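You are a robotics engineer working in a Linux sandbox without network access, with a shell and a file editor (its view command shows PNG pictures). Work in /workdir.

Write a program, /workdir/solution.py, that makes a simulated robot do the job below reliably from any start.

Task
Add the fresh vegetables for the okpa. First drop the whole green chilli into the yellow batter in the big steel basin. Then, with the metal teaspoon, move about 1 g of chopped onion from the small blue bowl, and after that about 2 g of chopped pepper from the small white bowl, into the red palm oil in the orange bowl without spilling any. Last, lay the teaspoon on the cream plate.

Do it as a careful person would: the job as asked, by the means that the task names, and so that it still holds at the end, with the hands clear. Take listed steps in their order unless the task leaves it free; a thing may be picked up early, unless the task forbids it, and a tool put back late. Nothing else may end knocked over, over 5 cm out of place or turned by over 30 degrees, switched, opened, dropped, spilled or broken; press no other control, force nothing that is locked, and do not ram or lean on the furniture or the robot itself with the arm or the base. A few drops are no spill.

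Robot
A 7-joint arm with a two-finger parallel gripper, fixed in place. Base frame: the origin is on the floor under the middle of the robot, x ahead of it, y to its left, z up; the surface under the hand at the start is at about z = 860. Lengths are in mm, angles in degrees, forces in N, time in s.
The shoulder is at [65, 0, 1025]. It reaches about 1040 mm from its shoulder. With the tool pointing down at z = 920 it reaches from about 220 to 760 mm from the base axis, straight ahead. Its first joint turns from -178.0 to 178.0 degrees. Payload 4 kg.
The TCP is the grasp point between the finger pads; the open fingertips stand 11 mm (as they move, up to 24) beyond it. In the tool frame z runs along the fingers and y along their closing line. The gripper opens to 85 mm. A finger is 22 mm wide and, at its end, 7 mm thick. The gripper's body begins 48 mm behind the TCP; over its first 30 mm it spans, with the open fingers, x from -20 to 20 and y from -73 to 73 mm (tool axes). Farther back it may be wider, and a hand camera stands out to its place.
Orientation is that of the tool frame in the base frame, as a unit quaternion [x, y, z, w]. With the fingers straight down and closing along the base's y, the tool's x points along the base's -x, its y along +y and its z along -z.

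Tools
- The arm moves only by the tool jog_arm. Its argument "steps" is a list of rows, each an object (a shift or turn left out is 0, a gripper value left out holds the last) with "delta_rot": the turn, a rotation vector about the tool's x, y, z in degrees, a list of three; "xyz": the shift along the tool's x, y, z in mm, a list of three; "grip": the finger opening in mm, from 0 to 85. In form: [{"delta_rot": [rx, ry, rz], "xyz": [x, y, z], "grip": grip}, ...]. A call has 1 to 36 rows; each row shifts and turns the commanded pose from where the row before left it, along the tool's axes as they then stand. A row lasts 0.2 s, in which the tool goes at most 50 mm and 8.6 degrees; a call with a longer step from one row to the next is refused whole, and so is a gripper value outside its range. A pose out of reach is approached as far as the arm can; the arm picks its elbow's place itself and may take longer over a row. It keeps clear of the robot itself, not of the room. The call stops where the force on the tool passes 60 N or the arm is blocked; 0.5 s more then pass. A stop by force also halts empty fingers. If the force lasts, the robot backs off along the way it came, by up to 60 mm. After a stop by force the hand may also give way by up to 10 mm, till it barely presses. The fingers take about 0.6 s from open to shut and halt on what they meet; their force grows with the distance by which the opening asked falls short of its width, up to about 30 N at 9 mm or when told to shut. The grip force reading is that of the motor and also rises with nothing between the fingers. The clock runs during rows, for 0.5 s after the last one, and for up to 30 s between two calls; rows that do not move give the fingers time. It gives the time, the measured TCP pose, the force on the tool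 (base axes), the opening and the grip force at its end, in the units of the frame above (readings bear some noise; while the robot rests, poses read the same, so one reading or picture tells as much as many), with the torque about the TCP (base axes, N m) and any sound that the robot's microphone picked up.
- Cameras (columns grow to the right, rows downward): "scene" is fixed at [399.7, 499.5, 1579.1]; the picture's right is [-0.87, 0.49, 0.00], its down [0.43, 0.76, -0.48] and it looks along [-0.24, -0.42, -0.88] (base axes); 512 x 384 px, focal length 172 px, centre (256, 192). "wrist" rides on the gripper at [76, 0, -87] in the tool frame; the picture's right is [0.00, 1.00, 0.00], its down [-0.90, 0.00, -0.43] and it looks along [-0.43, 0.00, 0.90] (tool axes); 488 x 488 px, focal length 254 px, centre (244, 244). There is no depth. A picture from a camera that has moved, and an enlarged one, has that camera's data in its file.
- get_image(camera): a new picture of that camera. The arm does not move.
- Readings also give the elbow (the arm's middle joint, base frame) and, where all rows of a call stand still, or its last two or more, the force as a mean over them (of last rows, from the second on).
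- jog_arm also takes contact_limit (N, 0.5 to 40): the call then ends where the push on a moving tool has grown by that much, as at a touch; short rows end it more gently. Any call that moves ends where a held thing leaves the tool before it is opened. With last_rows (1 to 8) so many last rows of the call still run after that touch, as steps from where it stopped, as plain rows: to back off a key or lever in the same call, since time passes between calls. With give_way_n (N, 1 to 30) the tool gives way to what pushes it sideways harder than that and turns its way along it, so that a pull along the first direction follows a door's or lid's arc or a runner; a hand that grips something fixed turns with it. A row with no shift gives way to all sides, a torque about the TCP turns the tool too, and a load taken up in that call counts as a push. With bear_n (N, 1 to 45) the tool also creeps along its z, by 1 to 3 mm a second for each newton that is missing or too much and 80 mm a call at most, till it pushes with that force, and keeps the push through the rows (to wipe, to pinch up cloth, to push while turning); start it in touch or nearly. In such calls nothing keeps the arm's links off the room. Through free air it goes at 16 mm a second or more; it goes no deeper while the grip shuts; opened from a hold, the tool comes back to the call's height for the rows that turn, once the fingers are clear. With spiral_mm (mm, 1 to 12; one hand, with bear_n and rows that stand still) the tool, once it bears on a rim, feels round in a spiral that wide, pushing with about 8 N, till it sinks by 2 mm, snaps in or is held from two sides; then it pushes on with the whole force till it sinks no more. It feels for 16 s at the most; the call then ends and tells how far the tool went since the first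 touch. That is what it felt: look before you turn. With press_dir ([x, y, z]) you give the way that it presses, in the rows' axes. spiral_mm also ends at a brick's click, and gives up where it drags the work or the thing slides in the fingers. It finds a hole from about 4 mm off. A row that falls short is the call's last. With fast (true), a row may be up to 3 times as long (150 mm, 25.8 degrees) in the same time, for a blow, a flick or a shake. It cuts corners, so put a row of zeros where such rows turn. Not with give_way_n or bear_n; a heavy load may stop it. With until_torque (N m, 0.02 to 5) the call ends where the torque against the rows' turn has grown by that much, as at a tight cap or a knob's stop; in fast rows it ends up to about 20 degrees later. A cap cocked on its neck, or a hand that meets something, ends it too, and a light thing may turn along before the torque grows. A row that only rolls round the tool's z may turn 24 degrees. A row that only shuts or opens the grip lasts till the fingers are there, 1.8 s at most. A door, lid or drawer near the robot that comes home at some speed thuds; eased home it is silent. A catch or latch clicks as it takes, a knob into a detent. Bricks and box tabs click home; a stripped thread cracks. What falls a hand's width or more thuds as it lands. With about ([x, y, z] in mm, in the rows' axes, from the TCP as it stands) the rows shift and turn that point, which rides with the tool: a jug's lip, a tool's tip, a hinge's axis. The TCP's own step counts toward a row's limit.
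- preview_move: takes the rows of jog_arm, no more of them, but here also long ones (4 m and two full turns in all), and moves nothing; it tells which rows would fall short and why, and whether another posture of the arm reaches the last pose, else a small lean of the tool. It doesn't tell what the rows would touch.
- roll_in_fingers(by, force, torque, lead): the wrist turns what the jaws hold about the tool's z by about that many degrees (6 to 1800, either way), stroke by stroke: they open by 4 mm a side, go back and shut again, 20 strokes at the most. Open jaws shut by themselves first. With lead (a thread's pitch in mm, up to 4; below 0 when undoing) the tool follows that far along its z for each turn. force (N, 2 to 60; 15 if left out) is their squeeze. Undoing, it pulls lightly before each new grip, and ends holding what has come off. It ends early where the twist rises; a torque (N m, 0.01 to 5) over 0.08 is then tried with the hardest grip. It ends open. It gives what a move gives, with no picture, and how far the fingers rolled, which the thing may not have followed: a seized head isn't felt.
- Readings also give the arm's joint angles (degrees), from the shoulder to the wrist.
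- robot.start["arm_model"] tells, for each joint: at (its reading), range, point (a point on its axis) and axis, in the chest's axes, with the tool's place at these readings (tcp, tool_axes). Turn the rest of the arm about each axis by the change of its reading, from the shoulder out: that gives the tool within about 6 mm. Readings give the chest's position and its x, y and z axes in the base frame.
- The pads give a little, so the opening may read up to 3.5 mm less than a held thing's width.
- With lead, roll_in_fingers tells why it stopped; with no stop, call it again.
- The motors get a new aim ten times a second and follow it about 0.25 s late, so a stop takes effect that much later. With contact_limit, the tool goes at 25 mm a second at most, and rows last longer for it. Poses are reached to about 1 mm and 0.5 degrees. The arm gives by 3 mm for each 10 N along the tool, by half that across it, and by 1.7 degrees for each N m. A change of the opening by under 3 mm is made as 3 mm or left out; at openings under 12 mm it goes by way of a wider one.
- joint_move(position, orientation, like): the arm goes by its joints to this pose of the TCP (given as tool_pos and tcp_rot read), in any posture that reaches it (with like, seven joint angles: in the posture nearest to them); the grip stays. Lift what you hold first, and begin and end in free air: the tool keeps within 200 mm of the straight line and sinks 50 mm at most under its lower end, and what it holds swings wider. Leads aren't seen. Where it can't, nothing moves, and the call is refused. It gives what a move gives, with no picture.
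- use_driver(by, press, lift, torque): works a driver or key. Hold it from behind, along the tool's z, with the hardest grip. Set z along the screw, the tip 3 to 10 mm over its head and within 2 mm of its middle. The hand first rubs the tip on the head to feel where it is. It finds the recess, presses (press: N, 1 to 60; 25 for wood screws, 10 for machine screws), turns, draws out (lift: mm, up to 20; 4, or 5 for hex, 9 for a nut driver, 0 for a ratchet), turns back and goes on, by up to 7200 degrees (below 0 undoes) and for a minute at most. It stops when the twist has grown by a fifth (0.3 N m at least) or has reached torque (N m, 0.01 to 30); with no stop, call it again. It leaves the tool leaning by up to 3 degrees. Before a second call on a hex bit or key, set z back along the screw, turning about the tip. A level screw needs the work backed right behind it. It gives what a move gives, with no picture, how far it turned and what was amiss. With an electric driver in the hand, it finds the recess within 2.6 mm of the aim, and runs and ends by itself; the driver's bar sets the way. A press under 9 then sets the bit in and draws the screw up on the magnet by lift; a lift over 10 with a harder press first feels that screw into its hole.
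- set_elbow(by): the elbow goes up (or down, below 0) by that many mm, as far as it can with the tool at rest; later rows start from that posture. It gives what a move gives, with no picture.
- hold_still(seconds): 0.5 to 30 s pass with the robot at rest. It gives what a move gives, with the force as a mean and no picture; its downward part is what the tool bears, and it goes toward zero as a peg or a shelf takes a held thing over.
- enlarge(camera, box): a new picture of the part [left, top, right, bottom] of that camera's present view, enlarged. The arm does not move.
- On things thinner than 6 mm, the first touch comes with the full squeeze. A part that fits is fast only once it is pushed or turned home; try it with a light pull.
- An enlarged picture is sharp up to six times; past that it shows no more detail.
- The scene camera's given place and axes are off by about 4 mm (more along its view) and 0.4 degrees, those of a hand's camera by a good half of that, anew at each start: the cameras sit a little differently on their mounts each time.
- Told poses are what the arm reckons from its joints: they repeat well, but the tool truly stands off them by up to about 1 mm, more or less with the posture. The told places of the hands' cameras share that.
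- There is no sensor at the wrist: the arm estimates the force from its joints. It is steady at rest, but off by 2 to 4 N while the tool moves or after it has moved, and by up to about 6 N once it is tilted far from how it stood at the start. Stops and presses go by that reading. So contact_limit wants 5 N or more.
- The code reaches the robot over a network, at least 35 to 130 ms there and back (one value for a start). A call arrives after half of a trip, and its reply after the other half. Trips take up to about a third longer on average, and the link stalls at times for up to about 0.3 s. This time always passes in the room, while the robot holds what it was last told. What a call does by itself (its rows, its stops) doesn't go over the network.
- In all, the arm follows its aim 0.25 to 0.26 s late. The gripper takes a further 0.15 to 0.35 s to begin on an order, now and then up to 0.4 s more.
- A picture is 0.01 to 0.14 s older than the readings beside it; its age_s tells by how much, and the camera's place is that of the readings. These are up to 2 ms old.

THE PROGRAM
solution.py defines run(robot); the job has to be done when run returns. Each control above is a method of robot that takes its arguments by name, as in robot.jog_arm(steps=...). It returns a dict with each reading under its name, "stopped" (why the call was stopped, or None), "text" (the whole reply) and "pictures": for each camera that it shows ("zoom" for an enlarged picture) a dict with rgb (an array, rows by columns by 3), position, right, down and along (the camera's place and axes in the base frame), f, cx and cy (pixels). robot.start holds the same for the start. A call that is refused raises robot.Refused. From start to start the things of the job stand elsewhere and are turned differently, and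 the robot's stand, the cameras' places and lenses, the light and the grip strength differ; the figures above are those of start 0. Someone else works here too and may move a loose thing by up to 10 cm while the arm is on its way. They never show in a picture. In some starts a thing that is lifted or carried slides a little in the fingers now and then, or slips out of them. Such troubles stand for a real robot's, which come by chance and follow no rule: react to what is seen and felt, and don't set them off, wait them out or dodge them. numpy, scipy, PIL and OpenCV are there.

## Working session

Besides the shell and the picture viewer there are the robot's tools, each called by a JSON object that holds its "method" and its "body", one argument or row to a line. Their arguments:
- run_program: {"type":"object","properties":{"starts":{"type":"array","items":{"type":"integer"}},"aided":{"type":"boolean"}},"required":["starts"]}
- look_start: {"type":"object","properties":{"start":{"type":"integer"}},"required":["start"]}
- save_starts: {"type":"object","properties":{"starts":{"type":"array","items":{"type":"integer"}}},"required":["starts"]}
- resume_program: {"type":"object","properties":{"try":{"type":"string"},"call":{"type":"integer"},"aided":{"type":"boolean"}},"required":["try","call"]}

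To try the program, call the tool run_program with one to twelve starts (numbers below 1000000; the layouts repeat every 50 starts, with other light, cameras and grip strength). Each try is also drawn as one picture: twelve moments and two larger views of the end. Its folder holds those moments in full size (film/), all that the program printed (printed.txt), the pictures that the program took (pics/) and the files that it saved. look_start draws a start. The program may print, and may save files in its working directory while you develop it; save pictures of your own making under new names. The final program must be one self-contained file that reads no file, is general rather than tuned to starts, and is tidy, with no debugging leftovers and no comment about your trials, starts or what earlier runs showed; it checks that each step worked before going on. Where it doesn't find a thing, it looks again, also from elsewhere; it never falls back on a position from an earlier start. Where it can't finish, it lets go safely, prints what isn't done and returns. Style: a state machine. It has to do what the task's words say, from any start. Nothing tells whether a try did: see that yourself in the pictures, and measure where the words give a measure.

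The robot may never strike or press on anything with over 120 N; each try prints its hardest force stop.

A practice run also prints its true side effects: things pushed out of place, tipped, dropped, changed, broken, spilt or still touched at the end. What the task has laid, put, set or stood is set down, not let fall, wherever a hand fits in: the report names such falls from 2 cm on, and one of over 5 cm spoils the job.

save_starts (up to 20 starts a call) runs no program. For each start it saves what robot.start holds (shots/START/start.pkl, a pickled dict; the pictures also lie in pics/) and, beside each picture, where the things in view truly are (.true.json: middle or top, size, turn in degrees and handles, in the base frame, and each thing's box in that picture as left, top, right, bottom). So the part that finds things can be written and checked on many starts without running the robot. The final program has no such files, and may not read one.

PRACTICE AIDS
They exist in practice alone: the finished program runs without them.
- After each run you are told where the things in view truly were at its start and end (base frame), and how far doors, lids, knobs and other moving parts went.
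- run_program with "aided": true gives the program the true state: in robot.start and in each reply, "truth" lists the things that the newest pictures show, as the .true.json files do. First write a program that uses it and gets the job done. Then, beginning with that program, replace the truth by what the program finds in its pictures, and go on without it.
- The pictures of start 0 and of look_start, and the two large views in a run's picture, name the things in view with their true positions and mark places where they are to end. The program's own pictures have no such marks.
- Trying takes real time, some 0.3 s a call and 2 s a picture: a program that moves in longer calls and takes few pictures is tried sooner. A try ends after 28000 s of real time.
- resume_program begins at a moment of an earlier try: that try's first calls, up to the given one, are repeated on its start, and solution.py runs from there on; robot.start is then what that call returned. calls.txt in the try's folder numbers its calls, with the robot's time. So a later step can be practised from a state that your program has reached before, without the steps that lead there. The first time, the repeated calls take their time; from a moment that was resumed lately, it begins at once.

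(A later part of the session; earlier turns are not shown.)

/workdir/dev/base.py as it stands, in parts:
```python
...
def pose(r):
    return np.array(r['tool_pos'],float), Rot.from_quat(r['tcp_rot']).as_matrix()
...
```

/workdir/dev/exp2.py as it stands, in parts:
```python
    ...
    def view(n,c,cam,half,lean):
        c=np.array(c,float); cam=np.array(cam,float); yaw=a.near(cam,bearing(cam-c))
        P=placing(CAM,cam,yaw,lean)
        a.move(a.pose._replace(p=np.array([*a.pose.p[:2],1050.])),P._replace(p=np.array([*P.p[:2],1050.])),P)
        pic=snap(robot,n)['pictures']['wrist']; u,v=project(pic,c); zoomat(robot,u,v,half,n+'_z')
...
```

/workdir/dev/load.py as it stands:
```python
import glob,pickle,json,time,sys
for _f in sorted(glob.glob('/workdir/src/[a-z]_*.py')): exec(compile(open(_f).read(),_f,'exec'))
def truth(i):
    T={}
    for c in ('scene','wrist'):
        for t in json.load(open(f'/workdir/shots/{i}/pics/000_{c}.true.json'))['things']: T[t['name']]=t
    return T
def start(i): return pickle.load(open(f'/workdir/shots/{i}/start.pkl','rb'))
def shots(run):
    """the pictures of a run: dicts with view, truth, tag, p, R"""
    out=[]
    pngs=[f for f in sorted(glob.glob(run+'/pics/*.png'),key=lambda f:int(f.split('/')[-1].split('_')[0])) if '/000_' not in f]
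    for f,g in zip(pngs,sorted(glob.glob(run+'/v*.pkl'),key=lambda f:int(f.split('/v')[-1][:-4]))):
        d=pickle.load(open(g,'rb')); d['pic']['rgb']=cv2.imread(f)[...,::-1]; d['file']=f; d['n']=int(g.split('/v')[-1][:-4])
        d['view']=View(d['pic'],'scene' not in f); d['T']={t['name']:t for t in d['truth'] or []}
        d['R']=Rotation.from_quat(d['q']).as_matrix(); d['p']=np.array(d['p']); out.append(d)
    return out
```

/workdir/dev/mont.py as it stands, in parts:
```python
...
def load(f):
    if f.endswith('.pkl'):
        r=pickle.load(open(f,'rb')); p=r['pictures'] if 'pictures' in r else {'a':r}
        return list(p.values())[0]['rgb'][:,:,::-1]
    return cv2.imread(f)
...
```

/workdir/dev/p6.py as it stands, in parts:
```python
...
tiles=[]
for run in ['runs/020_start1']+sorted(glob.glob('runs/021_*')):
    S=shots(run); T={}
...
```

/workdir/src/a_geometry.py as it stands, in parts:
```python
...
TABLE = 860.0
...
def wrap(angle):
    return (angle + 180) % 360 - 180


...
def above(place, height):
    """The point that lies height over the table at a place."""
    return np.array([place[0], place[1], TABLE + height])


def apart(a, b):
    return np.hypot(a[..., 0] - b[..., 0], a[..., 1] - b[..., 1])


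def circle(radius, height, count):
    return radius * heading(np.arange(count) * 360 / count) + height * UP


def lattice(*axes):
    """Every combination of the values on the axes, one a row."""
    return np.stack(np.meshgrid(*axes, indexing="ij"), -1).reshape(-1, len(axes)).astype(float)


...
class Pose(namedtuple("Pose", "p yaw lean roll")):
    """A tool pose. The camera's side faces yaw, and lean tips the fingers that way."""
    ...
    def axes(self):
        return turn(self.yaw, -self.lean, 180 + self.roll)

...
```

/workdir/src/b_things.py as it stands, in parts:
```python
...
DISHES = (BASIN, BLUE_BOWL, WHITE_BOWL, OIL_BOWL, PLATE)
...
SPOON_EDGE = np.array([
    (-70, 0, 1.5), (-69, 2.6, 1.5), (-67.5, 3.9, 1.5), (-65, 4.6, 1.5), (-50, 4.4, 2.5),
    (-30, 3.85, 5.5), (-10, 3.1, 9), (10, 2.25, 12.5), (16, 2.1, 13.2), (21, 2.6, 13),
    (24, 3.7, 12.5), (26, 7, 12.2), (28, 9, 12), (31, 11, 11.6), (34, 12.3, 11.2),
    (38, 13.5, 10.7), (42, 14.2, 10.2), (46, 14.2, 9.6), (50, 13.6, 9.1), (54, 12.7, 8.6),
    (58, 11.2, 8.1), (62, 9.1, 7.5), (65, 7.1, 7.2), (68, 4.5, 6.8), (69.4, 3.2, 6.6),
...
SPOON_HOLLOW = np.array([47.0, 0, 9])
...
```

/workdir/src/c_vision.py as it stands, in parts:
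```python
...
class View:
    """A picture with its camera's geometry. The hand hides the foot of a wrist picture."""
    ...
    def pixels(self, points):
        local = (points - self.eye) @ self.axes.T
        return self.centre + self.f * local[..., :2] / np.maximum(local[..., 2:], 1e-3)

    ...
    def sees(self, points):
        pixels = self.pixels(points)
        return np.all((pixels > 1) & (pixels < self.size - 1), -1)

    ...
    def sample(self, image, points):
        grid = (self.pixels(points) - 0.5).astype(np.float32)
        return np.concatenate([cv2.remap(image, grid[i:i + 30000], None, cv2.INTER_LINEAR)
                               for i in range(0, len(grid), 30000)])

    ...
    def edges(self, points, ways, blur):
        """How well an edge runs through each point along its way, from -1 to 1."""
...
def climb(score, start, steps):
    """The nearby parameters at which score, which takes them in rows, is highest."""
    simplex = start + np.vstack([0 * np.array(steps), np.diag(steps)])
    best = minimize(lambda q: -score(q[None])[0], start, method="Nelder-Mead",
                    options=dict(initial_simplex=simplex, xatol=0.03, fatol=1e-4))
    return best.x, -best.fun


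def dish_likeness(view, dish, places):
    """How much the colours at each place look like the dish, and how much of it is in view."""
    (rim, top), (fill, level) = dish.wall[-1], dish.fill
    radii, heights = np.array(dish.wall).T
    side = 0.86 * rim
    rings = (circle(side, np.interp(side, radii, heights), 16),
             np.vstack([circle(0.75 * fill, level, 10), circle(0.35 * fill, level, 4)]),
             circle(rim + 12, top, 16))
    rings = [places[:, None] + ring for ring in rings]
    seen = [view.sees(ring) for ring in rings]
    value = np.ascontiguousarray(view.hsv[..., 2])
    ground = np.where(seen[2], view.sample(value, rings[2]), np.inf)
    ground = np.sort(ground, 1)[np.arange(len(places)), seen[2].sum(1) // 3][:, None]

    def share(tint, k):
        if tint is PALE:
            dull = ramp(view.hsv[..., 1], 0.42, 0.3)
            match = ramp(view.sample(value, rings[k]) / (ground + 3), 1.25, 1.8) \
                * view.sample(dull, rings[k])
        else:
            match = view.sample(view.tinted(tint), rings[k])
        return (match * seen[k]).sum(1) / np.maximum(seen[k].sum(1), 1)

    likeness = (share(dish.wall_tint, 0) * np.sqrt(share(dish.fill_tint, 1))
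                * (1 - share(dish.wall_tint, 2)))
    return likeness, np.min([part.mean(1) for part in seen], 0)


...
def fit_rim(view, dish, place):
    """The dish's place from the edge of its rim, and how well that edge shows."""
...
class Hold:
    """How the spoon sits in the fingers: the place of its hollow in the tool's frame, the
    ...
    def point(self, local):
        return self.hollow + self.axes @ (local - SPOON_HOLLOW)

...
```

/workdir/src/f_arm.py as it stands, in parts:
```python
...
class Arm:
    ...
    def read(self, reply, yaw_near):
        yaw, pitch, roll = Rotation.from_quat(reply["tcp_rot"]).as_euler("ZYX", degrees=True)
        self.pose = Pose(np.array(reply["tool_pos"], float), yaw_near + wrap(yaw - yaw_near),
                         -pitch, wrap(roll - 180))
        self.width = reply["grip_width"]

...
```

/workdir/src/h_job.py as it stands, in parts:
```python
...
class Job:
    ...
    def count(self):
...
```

View /workdir/dev/m.png

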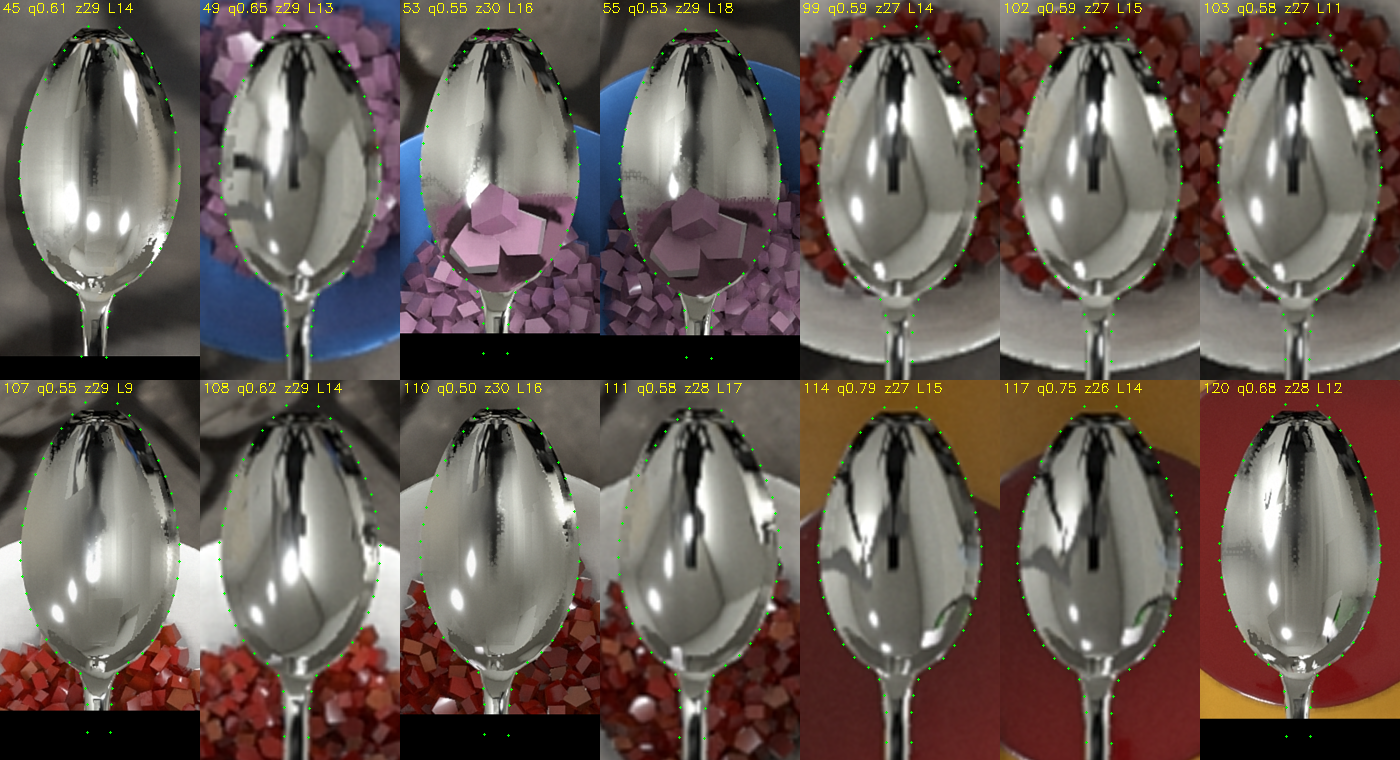

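```bash
cd /workdir && cat > dev/h2.py <<'E'
exec(open('/workdir/dev/load.py').read())
S={d['n']:d for d in shots('runs/023_start3')}; ims=[]
for n in (62,75,92,120):
    d=S[n]; v=d['view']; y,p,r=Rotation.from_quat(d['q']).as_euler('ZYX',degrees=True); pose=Pose(d['p'],y,-p,wrap(r-180))
    h=Hold([55.6,{62:-4.7,75:-4.2,92:-3.9,120:-3.9}[n],28,11.3,-0.5])
    us=np.arange(10,75,0.1); ws=np.arange(-18,18.01,0.1)
    G=lattice(us,ws,[0]); G[:,2]=np.interp(G[:,0],SPOON_EDGE[:,0],SPOON_EDGE[:,2])
    W=pose.p+(h.hollow+(G-SPOON_HOLLOW)@h.axes.T)@pose.axes.T
    im=v.sample(v.rgb,W.reshape(len(us),len(ws),3)).astype(float)
    red=(im[...,0]-im[...,2])/(im[...,0]+20)
    m=red<0.3
    o=[]
    for u in (16,20,22,23,24,25,26,28,31,34,38,42,46,50,54,58,62,65,66,67,67.5,68,68.5,69):
        k=np.argmin(abs(us-u)); idx=np.where(m[k])[0]
        o.append('%g:%.1f(%.1f)'%(u,(ws[idx[-1]]-ws[idx[0]])/2,(ws[idx[-1]]+ws[idx[0]])/2) if len(idx) else '-')
    print(n,' '.join(o))
    im=im[::-1,:,::-1].astype(np.uint8).copy()
    for u,w,z in SPOON_EDGE:
        for s in (-1,1): cv2.circle(im,(int((s*w+18)*10),int((74.9-u)*10)),2,(0,255,0),-1)
    ims.append(im)
cv2.imwrite('dev/m.png',np.hstack(ims[2:]))
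E
python dev/h2.py
```

```text
62 16:4.7(2.8) 20:2.4(0.3) 22:2.9(0.2) 23:3.2(0.2) 24:4.0(-0.0) 25:5.5(-0.0) 26:7.2(-0.1) 28:9.0(-0.1) 31:10.9(-0.2) 34:12.2(-0.2) 38:13.4(-0.2) 42:14.0(-0.2) 46:14.1(-0.1) 50:13.6(-0.0) 54:12.5(0.1) 58:11.1(0.2) 62:9.2(0.2) 65:7.1(0.3) 66:12.0(6.1) 67:11.3(6.2) 67.5:10.7(6.1) 68:10.0(6.1) 68.5:0.0(-3.0) -
75 16:2.0(0.3) 20:6.4(4.3) 22:2.9(0.3) 23:3.2(0.3) 24:4.2(0.1) 25:5.7(0.1) 26:7.1(0.0) 28:9.0(-0.1) 31:10.9(-0.1) 34:12.3(-0.0) 38:13.5(-0.0) 42:14.0(-0.1) 46:14.0(-0.1) 50:13.5(0.1) 54:12.4(0.1) 58:10.9(0.3) 62:9.0(0.2) 65:6.7(0.2) 66:5.8(0.1) 67:4.7(0.0) 67.5:4.2(0.1) 68:2.9(-0.1) - -
92 16:2.1(0.3) 20:2.4(0.3) 22:5.2(2.5) 23:6.8(3.6) 24:4.5(-0.0) 25:6.0(0.1) 26:7.4(-0.0) 28:9.2(-0.1) 31:11.1(-0.1) 34:12.3(-0.2) 38:13.5(-0.2) 42:14.0(-0.2) 46:13.9(-0.2) 50:13.4(-0.1) 54:12.3(0.1) 58:10.7(0.1) 62:8.8(0.1) 65:6.3(0.0) 66:5.6(0.0) 67:4.3(-0.1) 67.5:3.5(-0.2) - - -
120 16:2.0(0.3) 20:6.2(4.2) 22:2.7(0.4) 23:3.0(0.3) 24:3.4(0.2) 25:4.8(0.1) 26:6.3(0.0) 28:8.5(0.0) 31:10.6(-0.0) 34:12.1(-0.0) 38:13.3(-0.0) 42:13.9(-0.1) 46:14.0(-0.1) 50:13.6(-0.0) 54:12.5(0.1) 58:11.0(0.2) 62:9.2(0.3) 65:7.1(0.3) 66:6.1(0.1) 67:5.3(0.1) 67.5:4.7(0.0) 68:3.9(0.0) 68.5:1.0(-2.2) -
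```

View /workdir/dev/m.png

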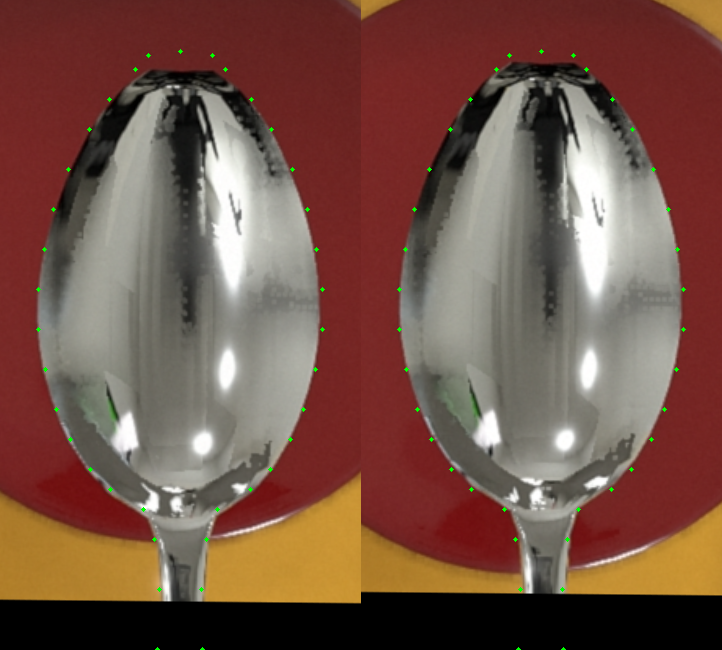

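```bash
cd /workdir && cat > dev/h3.py <<'E'
exec(open('/workdir/dev/load.py').read())
S={d['n']:d for d in shots('runs/023_start3')}; ims=[]
for n in (49,59,65,108,114):
    d=S[n]; v=d['view']; y,p,r=Rotation.from_quat(d['q']).as_euler('ZYX',degrees=True); pose=Pose(d['p'],y,-p,wrap(r-180))
    h=Hold([55.6,-3,28,11.3,-0.5])
    im=cv2.resize(v.rgb[200:420,204:284,::-1],None,fx=3.5,fy=3.5,interpolation=cv2.INTER_CUBIC)
    im=(255*(im/255.)**0.6).astype(np.uint8)
    P=SPOON_EDGE[:8]; px=(v.pixels(pose.p+np.array([h.point(x) for x in P])@pose.axes.T)-(204,200))*3.5-0.5
    for a in px: cv2.circle(im,tuple(np.rint(a).astype(int)),1,(0,255,0),-1)
    ims.append(im)
cv2.imwrite('dev/m.png',np.hstack(ims))
E
python dev/h3.py
```

```text
(no output)
```

View /workdir/dev/m.png

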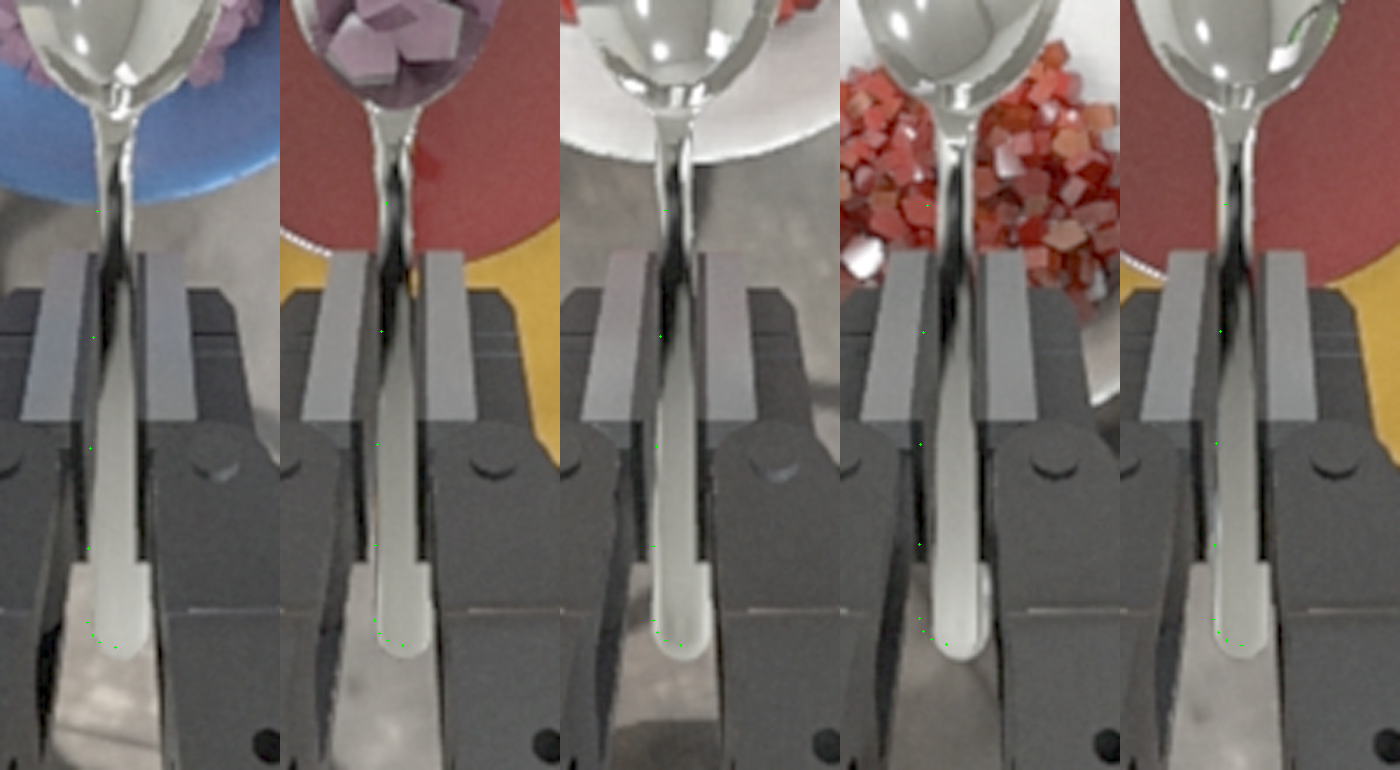

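```bash
cd /workdir && cat > dev/h4.py <<'E'
exec(open('/workdir/dev/load.py').read())
ims=[]
for i in range(0,8):
    s=start(i); p=s['pictures']['wrist']; im=p['rgb'][250:390,:,::-1]
    ims.append(cv2.resize((255*(im/255.)**0.6).astype(np.uint8),None,fx=1.45,fy=1.45,interpolation=cv2.INTER_CUBIC))
    R=Rotation.from_quat(s['tcp_rot']).as_matrix(); print(s['grip_width'],p['f'],p['cx'],p['cy'],np.round((p['position']-s['tool_pos'])@R,1),np.round(p['along']@R,3))
cv2.imwrite('dev/m.png',np.vstack([np.hstack(ims[i:i+2]) for i in range(0,8,2)]))
E
python dev/h4.py
```

```text
85.2 253.6 244.0 244.0 [ 75.1   2.3 -86.7] [-0.43  -0.     0.903]
85.0 253.6 244.0 244.0 [ 73.5  -0.7 -87. ] [-0.429  0.002  0.903]
85.1 253.6 244.0 244.0 [ 76.9   1.5 -86.7] [-0.432 -0.001  0.902]
85.3 253.6 244.0 244.0 [ 73.8  -1.3 -86.7] [-0.43  -0.     0.903]
85.1 253.6 244.0 244.0 [ 75.1  -1.4 -86.8] [-0.431 -0.     0.902]
85.3 253.6 244.0 244.0 [ 76.1  -1.7 -86.8] [-0.429  0.     0.903]
85.3 253.6 244.0 244.0 [ 76.2  -1.5 -86.9] [-0.43   0.002  0.903]
85.2 253.6 244.0 244.0 [ 77.4  -0.2 -86.9] [-0.43   0.     0.903]
```

View /workdir/dev/m.png

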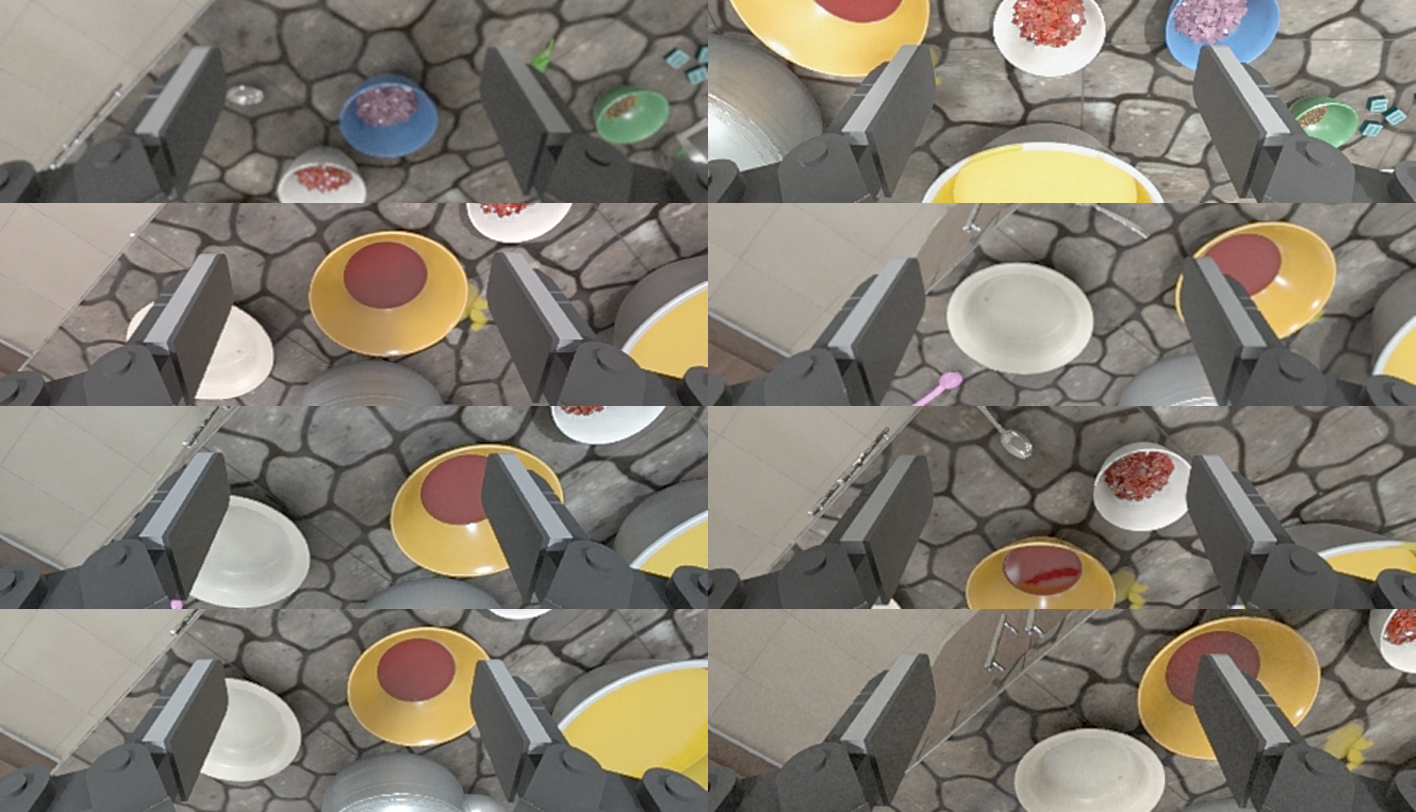

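```bash
cd /workdir && cat > dev/h5.py <<'E'
exec(open('/workdir/dev/load.py').read())
def outline(g):
    y1,y2,z1,z0=g
    segs=[((11,y1,z0),(11,y1,z1)),((11,y2,z0),(11,y2,z1)),((11,y1,z1),(11,y2,z1)),((11,y1,z0),(11,y2,z0))]
    P=[];W=[]
    for a,b in segs:
        a,b=np.array(a),np.array(b); t=np.linspace(0.15,0.85,8)[:,None]; P.append(a+(b-a)*t); W.append(np.tile((b-a)/np.linalg.norm(b-a),(8,1)))
    P=np.vstack(P);W=np.vstack(W); return np.vstack([P,P*(1,-1,1)]),np.vstack([W,W*(1,-1,1)])
D=[]
for i in range(35):
    s=start(i); D.append((View(s['pictures']['wrist']),np.array(s['tool_pos']),Rotation.from_quat(s['tcp_rot']).as_matrix()))
def sc(d,g,E,blur):
    v,p,R=d; P,W=outline(g); return v.edges(p+(P-E[:,None])@R.T,W@R.T,blur).mean(1)
def fit(d,g):
    a=np.arange(-7,7.1,0.7); T=lattice(a,a,a); e=T[np.argmax(sc(d,g,T,1.0))]
    return climb(lambda E:sc(d,g,E,0.7),e,(.5,.5,.5))
g=np.array([43.8,49.8,11,-26.5])
for it in range(4):
    F=[fit(d,g) for d in D]; E=np.array([f[0] for f in F]); m=np.median(E,0)
    print(g.round(2),'mean',E.mean(0).round(2),'sd',E.std(0).round(2),'q',np.round(np.percentile([f[1] for f in F],[0,10,50]),2))
    E=E-E.mean(0)
    g,_=climb(lambda G:np.array([np.mean([sc(d,G[0],e[None],0.7)[0] for d,e in zip(D,E)])]),g,(.5,.5,.5,.5))
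print(g)
F=[fit(d,g) for d in D]
for i,(e,q) in enumerate(F):
    v,p,R=D[i]; print(i,e.round(1),round(q,2),((v.eye-p)@R+e).round(1),end=' | ' if i%2==0 else '\n')
gg=np.arange(-1050,1051,12.); P=lattice(gg,gg,[TABLE]); r=apart(P,np.array([60,0])); P=P[(r>150)&(r<1020)]
print()
for run in ['runs/020_start1']+sorted(glob.glob('runs/021_*')):
    S=shots(run); T={}; i=int(run.split('start')[1]); er=[[],[]]
    for d in S: T.update(d['T'])
    for d in S:
        for k,e in enumerate((0*F[i][0],F[i][0])):
            v=View(d['pic'],True,d['R']@e)
            for dish in DISHES[1:]:
                c=above(T[dish.name]['centre'],0)
                if v.sees(c+circle(dish.wall[-1][0],50,12)).all() and apart(c,v.eye)<250:
                    p,q=fit_rim(v,dish,c)
                    if q>0.7: er[k].append(apart(p,c))
    print(run,np.round(np.mean(er[0]),1),np.round(np.mean(er[1]),1),len(er[0]))
E
python dev/h5.py
```

```text
[ 43.8  49.8  11.  -26.5] mean [0.32 0.52 0.38] sd [2.15 2.33 3.15] q [0.53 0.55 0.6 ]
[ 44.03  49.16  10.   -27.14] mean [-0.07  0.57 -0.25] sd [2.12 2.31 3.09] q [0.59 0.63 0.65]
[ 44.16  49.17   9.8  -26.8 ] mean [ 0.03  0.57 -0.39] sd [2.12 2.32 2.78] q [0.61 0.64 0.68]
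[ 44.34  49.09   8.36 -26.43] mean [ 0.01  0.57 -0.49] sd [2.13 2.31 2.58] q [0.65 0.7  0.77]
[ 44.71861431  49.03249755   8.1995614  -25.93536923]
0 [ 0.4 -2.  -0.4] 0.75 [ 75.5   0.2 -87.1] | 1 [ 0.1 -0.4  1.6] 0.79 [ 73.6  -1.2 -85.5]
2 [-0.6 -3.5  0.8] 0.73 [ 76.3  -2.1 -85.9] | 3 [3.7 4.5 0.9] 0.69 [ 77.5   3.2 -85.7]
4 [ 0.7  1.  -0.8] 0.77 [ 75.8  -0.4 -87.6] | 5 [-0.2  2.3 -0. ] 0.83 [ 75.9   0.6 -86.8]
6 [ 3.4  2.9 -3.8] 0.76 [ 79.6   1.4 -90.7] | 7 [-4.  -0.4  2. ] 0.73 [ 73.4  -0.6 -84.9]
8 [ 1.1  3.2 -3.3] 0.73 [ 76.4   1.3 -90.3] | 9 [ 1.2  1.8 -2.7] 0.8 [ 78.4   0.1 -89.2]
10 [-3.2  1.2  3.3] 0.75 [ 72.    2.8 -83.6] | 11 [ 1.1 -2.6 -0.3] 0.79 [ 74.6  -2.  -86.9]
12 [-3.7  2.6  5.8] 0.79 [ 73.2   1.9 -81.1] | 13 [-5.1  5.5  1.7] 0.85 [ 71.9   3.4 -84.5]
14 [ 5.   0.9 -6.9] 0.84 [ 79.    1.6 -93.6] | 15 [ 3.1 -0.  -3. ] 0.72 [ 78.2  -1.7 -89.9]
16 [-1.3 -3.3 -2.1] 0.75 [ 74.9  -1.5 -89.1] | 17 [-1.3  0.9 -2.9] 0.65 [ 76.1  -1.1 -89.6]
18 [ 1.6 -1.8 -5.3] 0.79 [ 75.4  -1.5 -92.3] | 19 [ 1.7 -0.2  1.3] 0.73 [ 75.6   0.4 -85.5]
20 [1.2 2.1 0.4] 0.78 [ 76.4   0.1 -86.6] | 21 [-0.5  3.8  2. ] 0.81 [ 74.1   2.3 -84.9]
22 [0.2 1.1 1.2] 0.8 [ 74.1   1.6 -85.6] | 23 [-1.2  1.3 -0.2] 0.73 [ 76.1   0.5 -86.9]
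24 [-1.3 -0.3 -0.9] 0.66 [ 76.1   0.7 -87.9] | 25 [ 1.3  2.  -1.3] 0.82 [ 77.3   0.4 -88.2]
26 [-1.4 -2.2 -1. ] 0.82 [ 74.7  -0.3 -87.9] | 27 [ 1.7 -1.1 -3.9] 0.85 [ 78.4   0.6 -90.7]
28 [0.7 4.5 0.1] 0.74 [ 76.4   2.4 -87. ] | 29 [-1.8 -0.9  2.9] 0.79 [ 72.3  -1.  -83.7]
30 [ 1.2 -2.9 -0.2] 0.8 [ 76.3  -1.1 -87. ] | 31 [ 0.9 -2.6 -0. ] 0.84 [ 76.5  -0.9 -86.9]
32 [1.1 1.9 2.8] 0.78 [ 75.4   2.4 -83.7] | 33 [-1.2  0.1  0.1] 0.82 [ 74.   -1.9 -86.5]
34 [-0.6  0.7  2.5] 0.74 [ 73.9  -0.9 -84.4] | 
runs/020_start1 2.7 2.2 2
runs/021_start13 8.1 2.4 4
runs/021_start17 2.9 1.9 3
runs/021_start18 7.4 4.5 4
runs/021_start19 1.5 1.7 4
runs/021_start24 2.5 3.5 4
runs/021_start27 2.9 3.0 3
runs/021_start3 2.3 4.6 3
runs/021_start30 1.4 2.6 3
runs/021_start8 2.0 2.9 4
```

```bash
cd /workdir && python - <<'E'
s=open('dev/h5.py').read()
s=s[:s.index('g=np.array([43.8')]+'''
g=np.array([44.7,49.0,8.2,-25.9])
F=[fit(d,g) for d in D]; E=np.array([f[0] for f in F]); print(E.mean(0),E.std(0))
out=[]
for side in (-1,1):
    zs=np.arange(22,-36,-0.1); ys=np.arange(34,60,0.1)
    G=lattice(zs,ys*side,[11])[:,::-1].reshape(len(zs),len(ys),3)
    m=np.mean([v.sample(v.rgb,p+(G-e)@R.T).astype(float) for (v,p,R),e in zip(D,E)],0)
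    m=np.clip(m*2,0,255).astype(np.uint8)
    for z in range(-30,21,10): cv2.line(m,(0,int((22-z)*10)),(25,int((22-z)*10)),(0,255,0))
    for y in range(35,60,5): cv2.line(m,(int((y-34)*10),0),(int((y-34)*10),25),(0,255,0))
    out.append(m)
    L=m.mean(-1); print('across',np.round(L[250:330,60:190:5].mean(0)).astype(int)); print('along top',np.round(L[80:180:5,115:140].mean(1)).astype(int),'bottom',np.round(L[440:530:5,115:140].mean(1)).astype(int))
cv2.imwrite('dev/m.png',np.hstack(out))
'''
open('dev/h6.py','w').write(s)
E
python dev/h6.py
```

```text
[ 0.07698242  0.57092978 -0.20123847] [2.14421827 2.31433188 2.56740544]
across [ 67  67  66  66  65  72  89  89 126 230 247 242 241 241 241 241 241 245
 236 140  84  85  86  86  89 107]
along top [155 155 156 158 159 159 159 161 166 171 178 191 207 223 235 241 242 241
 241 241] bottom [240 239 239 239 238 237 238 225 145  95  79  72  74  77  79  82  85  85]
across [ 72  71  71  70  69  74  89  87 123 230 249 244 244 244 244 244 244 248
 241 144  83  83  84  85  89 103]
along top [158 157 158 161 165 167 170 167 164 165 172 186 206 225 239 247 248 247
 247 247] bottom [234 234 234 233 232 232 233 227 164 111  90  79  77  78  79  81  85  85]
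```

View /workdir/dev/m.png

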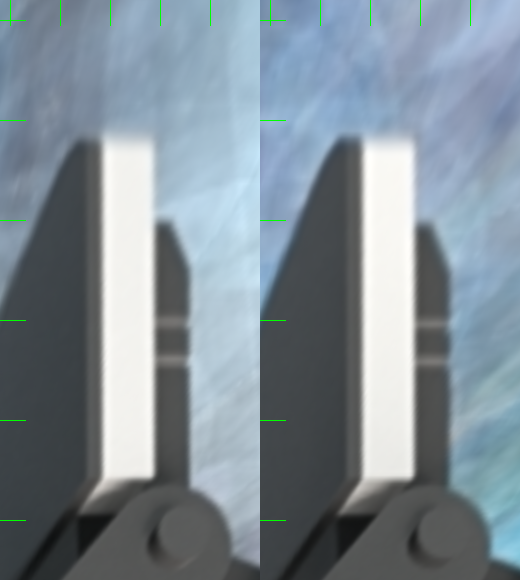

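```bash
cd /workdir && python - <<'E'
def sub(f,a,b):
    s=open(f).read(); assert s.count(a)==1,(f,a,s.count(a)); open(f,'w').write(s.replace(a,b))
sub('src/c_vision.py','def dish_likeness(','''def fit_camera(view, pose):
    """How far the wrist camera sits from its told place, by the faces of the open fingers."""
    corners = np.array([(11, 44.4, -26), (11, 44.4, 8.3), (11, 49.3, 8.3), (11, 49.3, -26)])
    sides = np.roll(corners, -1, 0) - corners
    points = np.vstack([corners + part * sides for part in np.linspace(0.15, 0.85, 8)])
    ways = np.tile(np.sign(sides), (8, 1))
    points, ways = (np.vstack([part, part * (1, -1, 1)]) @ pose.axes.T for part in (points, ways))

    def score(q, blur):
        return view.edges(pose.p + points - (q @ pose.axes.T)[:, None], ways, blur).mean(1)

    span = np.arange(-7, 7.1, 0.7)
    tries = lattice(span, span, 1.3 * span)
    return climb(lambda q: score(q, 0.7), tries[np.argmax(score(tries, 1.0))], (0.5, 0.5, 0.5))


def dish_likeness(''')
E
cat >> dev/load.py <<'E'
def topose(p,R):
    y,pi,r=Rotation.from_matrix(R).as_euler('ZYX',degrees=True); return Pose(np.array(p,float),y,-pi,wrap(r-180))
def rig(run):
    """(camera error, function picture -> (view, pose)) for the start of a run"""
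    s=start(int(run.split('start')[-1].split('/')[0])); pose=topose(s['tool_pos'],Rotation.from_quat(s['tcp_rot']).as_matrix())
    v=View(s['pictures']['wrist']); e,q=fit_camera(v,pose); A=v.axes@pose.axes; place=(v.eye-pose.p)@pose.axes
    def f(pic):
        w=View(pic,True); U,_,Vt=np.linalg.svd(w.axes.T@A); R=U@Vt
        return View(pic,True,R@e),topose(w.eye-R@place,R)
    return e,f
E
cat > dev/h7.py <<'E'
exec(open('/workdir/dev/load.py').read())
ims=[]
def tile(v,pose,t,lab):
    c=np.array(t['centre']); tilt=t['tilt']; L=11.3
    h=Hold([0,0,0,L,0]); cen=(c-pose.p)@pose.axes; h=Hold([*(cen-h.point(np.array([0,0,7.]))),L,0])
    us=np.arange(76,-76,-0.2); ws=np.arange(-18,18.01,0.2)
    G=lattice(us,ws,[0]); G[:,2]=np.interp(G[:,0],SPOON_EDGE[:,0],SPOON_EDGE[:,2])
    W=pose.p+(h.hollow+(G-SPOON_HOLLOW)@h.axes.T)@pose.axes.T
    im=v.sample(v.rgb,W.reshape(len(us),len(ws),3))[...,::-1]; im=(255*(im/255.)**0.7).astype(np.uint8)
    for u,w,z in SPOON_EDGE:
        for s in (-1,1): cv2.circle(im,(int((s*w+18)*5),int((76-u)*5)),1,(0,255,0),-1)
    print(lab,h.values.round(1),pose.lean-tilt); ims.append(im)
e,f=rig('runs/023_start3'); S={d['n']:d for d in shots('runs/023_start3')}
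for n in (89,114): tile(*f(S[n]['pic']),S[n]['T']['teaspoon'],n)
for run in ['runs/017_start%d'%i for i in (2,3,7,9)]:
    e,f=rig(run); r=pickle.load(open(run+'/empty.pkl','rb')); t=[t for t in r['truth'] if t['name']=='teaspoon'][0]
    tile(*f(list(r['pictures'].values())[0]),t,run)
cv2.imwrite('dev/m.png',np.hstack(ims))
E
python dev/h7.py
```

```text
89 [50.2 -0.4 27.4 11.3  0. ] 11.695835105688786
114 [50.1 -0.9 27.8 11.3  0. ] 12.351407703835378
runs/017_start2 [55.3 -0.1 29.3 11.3  0. ] 12.098596788511788
runs/017_start3 [51.5  0.2 28.3 11.3  0. ] 10.997131349247583
runs/017_start7 [54.8  1.3 29.  11.3  0. ] 2.9240342106054715
runs/017_start9 [56.6 -3.8 29.9 11.3  0. ] 12.072690745046373
```

View /workdir/dev/m.png

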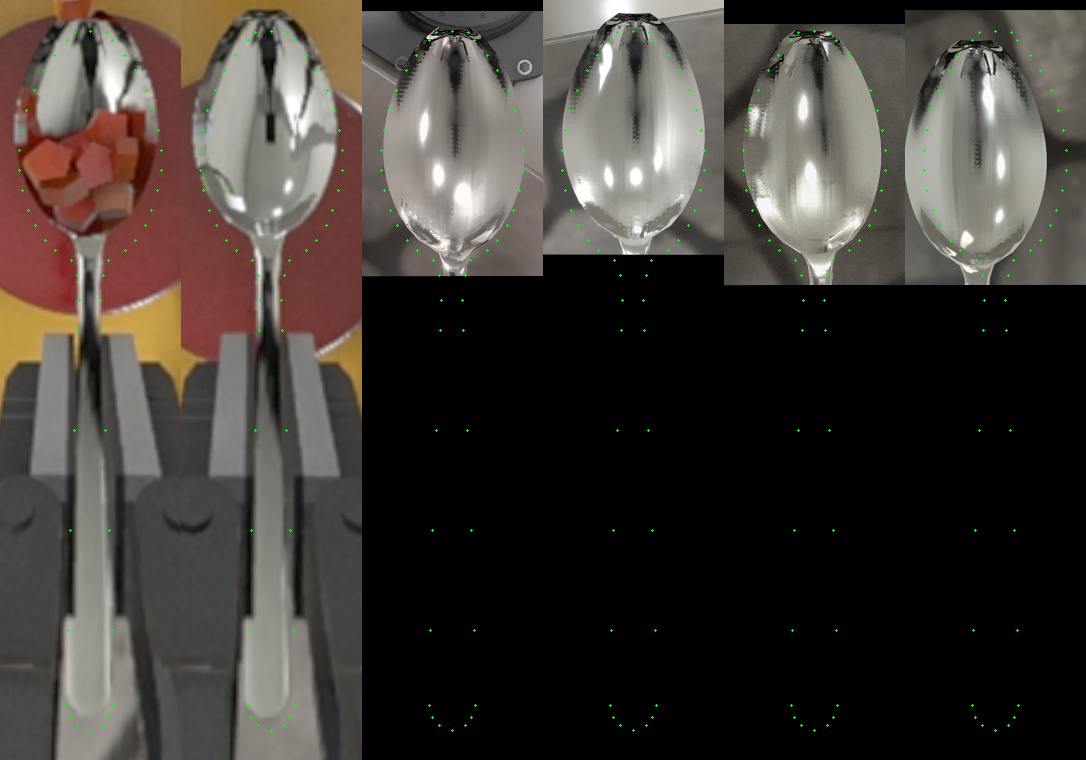

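```bash
cd /workdir && cat > dev/h8.py <<'E'
exec(open('/workdir/dev/load.py').read())
for run in ('runs/023_start3','runs/021_start3','runs/021_start13'):
    s=start(int(run.split('start')[1])); R=Rotation.from_quat(s['tcp_rot']).as_matrix(); p=s['pictures']['wrist']
    print(run,((p['position']-s['tool_pos'])@R).round(1),(p['along']@R).round(3),s['tcp_rot'],json.load(open(run+'/pics/000_wrist.json'))['position'],p['position'])
    for d in shots(run)[::4][:7]:
        print('   ',d['n'],((d['pic']['position']-d['p'])@d['R']).round(1),(d['pic']['along']@d['R']).round(3))
E
python dev/h8.py
```

```text
runs/023_start3 [ 73.8  -1.3 -86.7] [-0.43  -0.     0.903] [0.0, 1.0, 0.0, -0.001] [298.1, -53.9, 1281.5] [ 298.1  -53.9 1281.5]
    1 [ 151.6 -446.4 -224.6] [-0.392  0.792  0.469]
    14 [ 77.5   1.1 -86.5] [-0.431  0.001  0.903]
    31 [ 77.9   0.4 -85.9] [-0.431  0.002  0.902]
    49 [ 77.7  -0.3 -85.8] [-0.431  0.002  0.902]
    59 [ 75.9  -1.2 -85.8] [-0.427  0.     0.904]
    69 [ 77.   -0.9 -86. ] [-0.429  0.001  0.904]
    82 [ 76.9  -1.2 -85.2] [-0.431  0.     0.902]
runs/021_start3 [ 73.8  -1.3 -86.7] [-0.43  -0.     0.903] [0.0, 1.0, 0.0, -0.001] [298.1, -53.9, 1281.5] [ 298.1  -53.9 1281.5]
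    3 [ 75.4  -1.8 -86.2] [-0.431  0.001  0.903]
    11 [ 77.9  -0.2 -86.4] [-0.431  0.001  0.902]
runs/021_start13 [ 77.1  -2.2 -86.2] [-0.431 -0.001  0.902] [0.001, 1.0, 0.0, 0.0] [207.6, -248.1, 1287.5] [ 207.6 -248.1 1287.5]
    3 [ 77.8  -1.8 -85.2] [-0.429 -0.001  0.903]
    11 [ 78.6   1.6 -85.3] [-0.429 -0.001  0.903]
```

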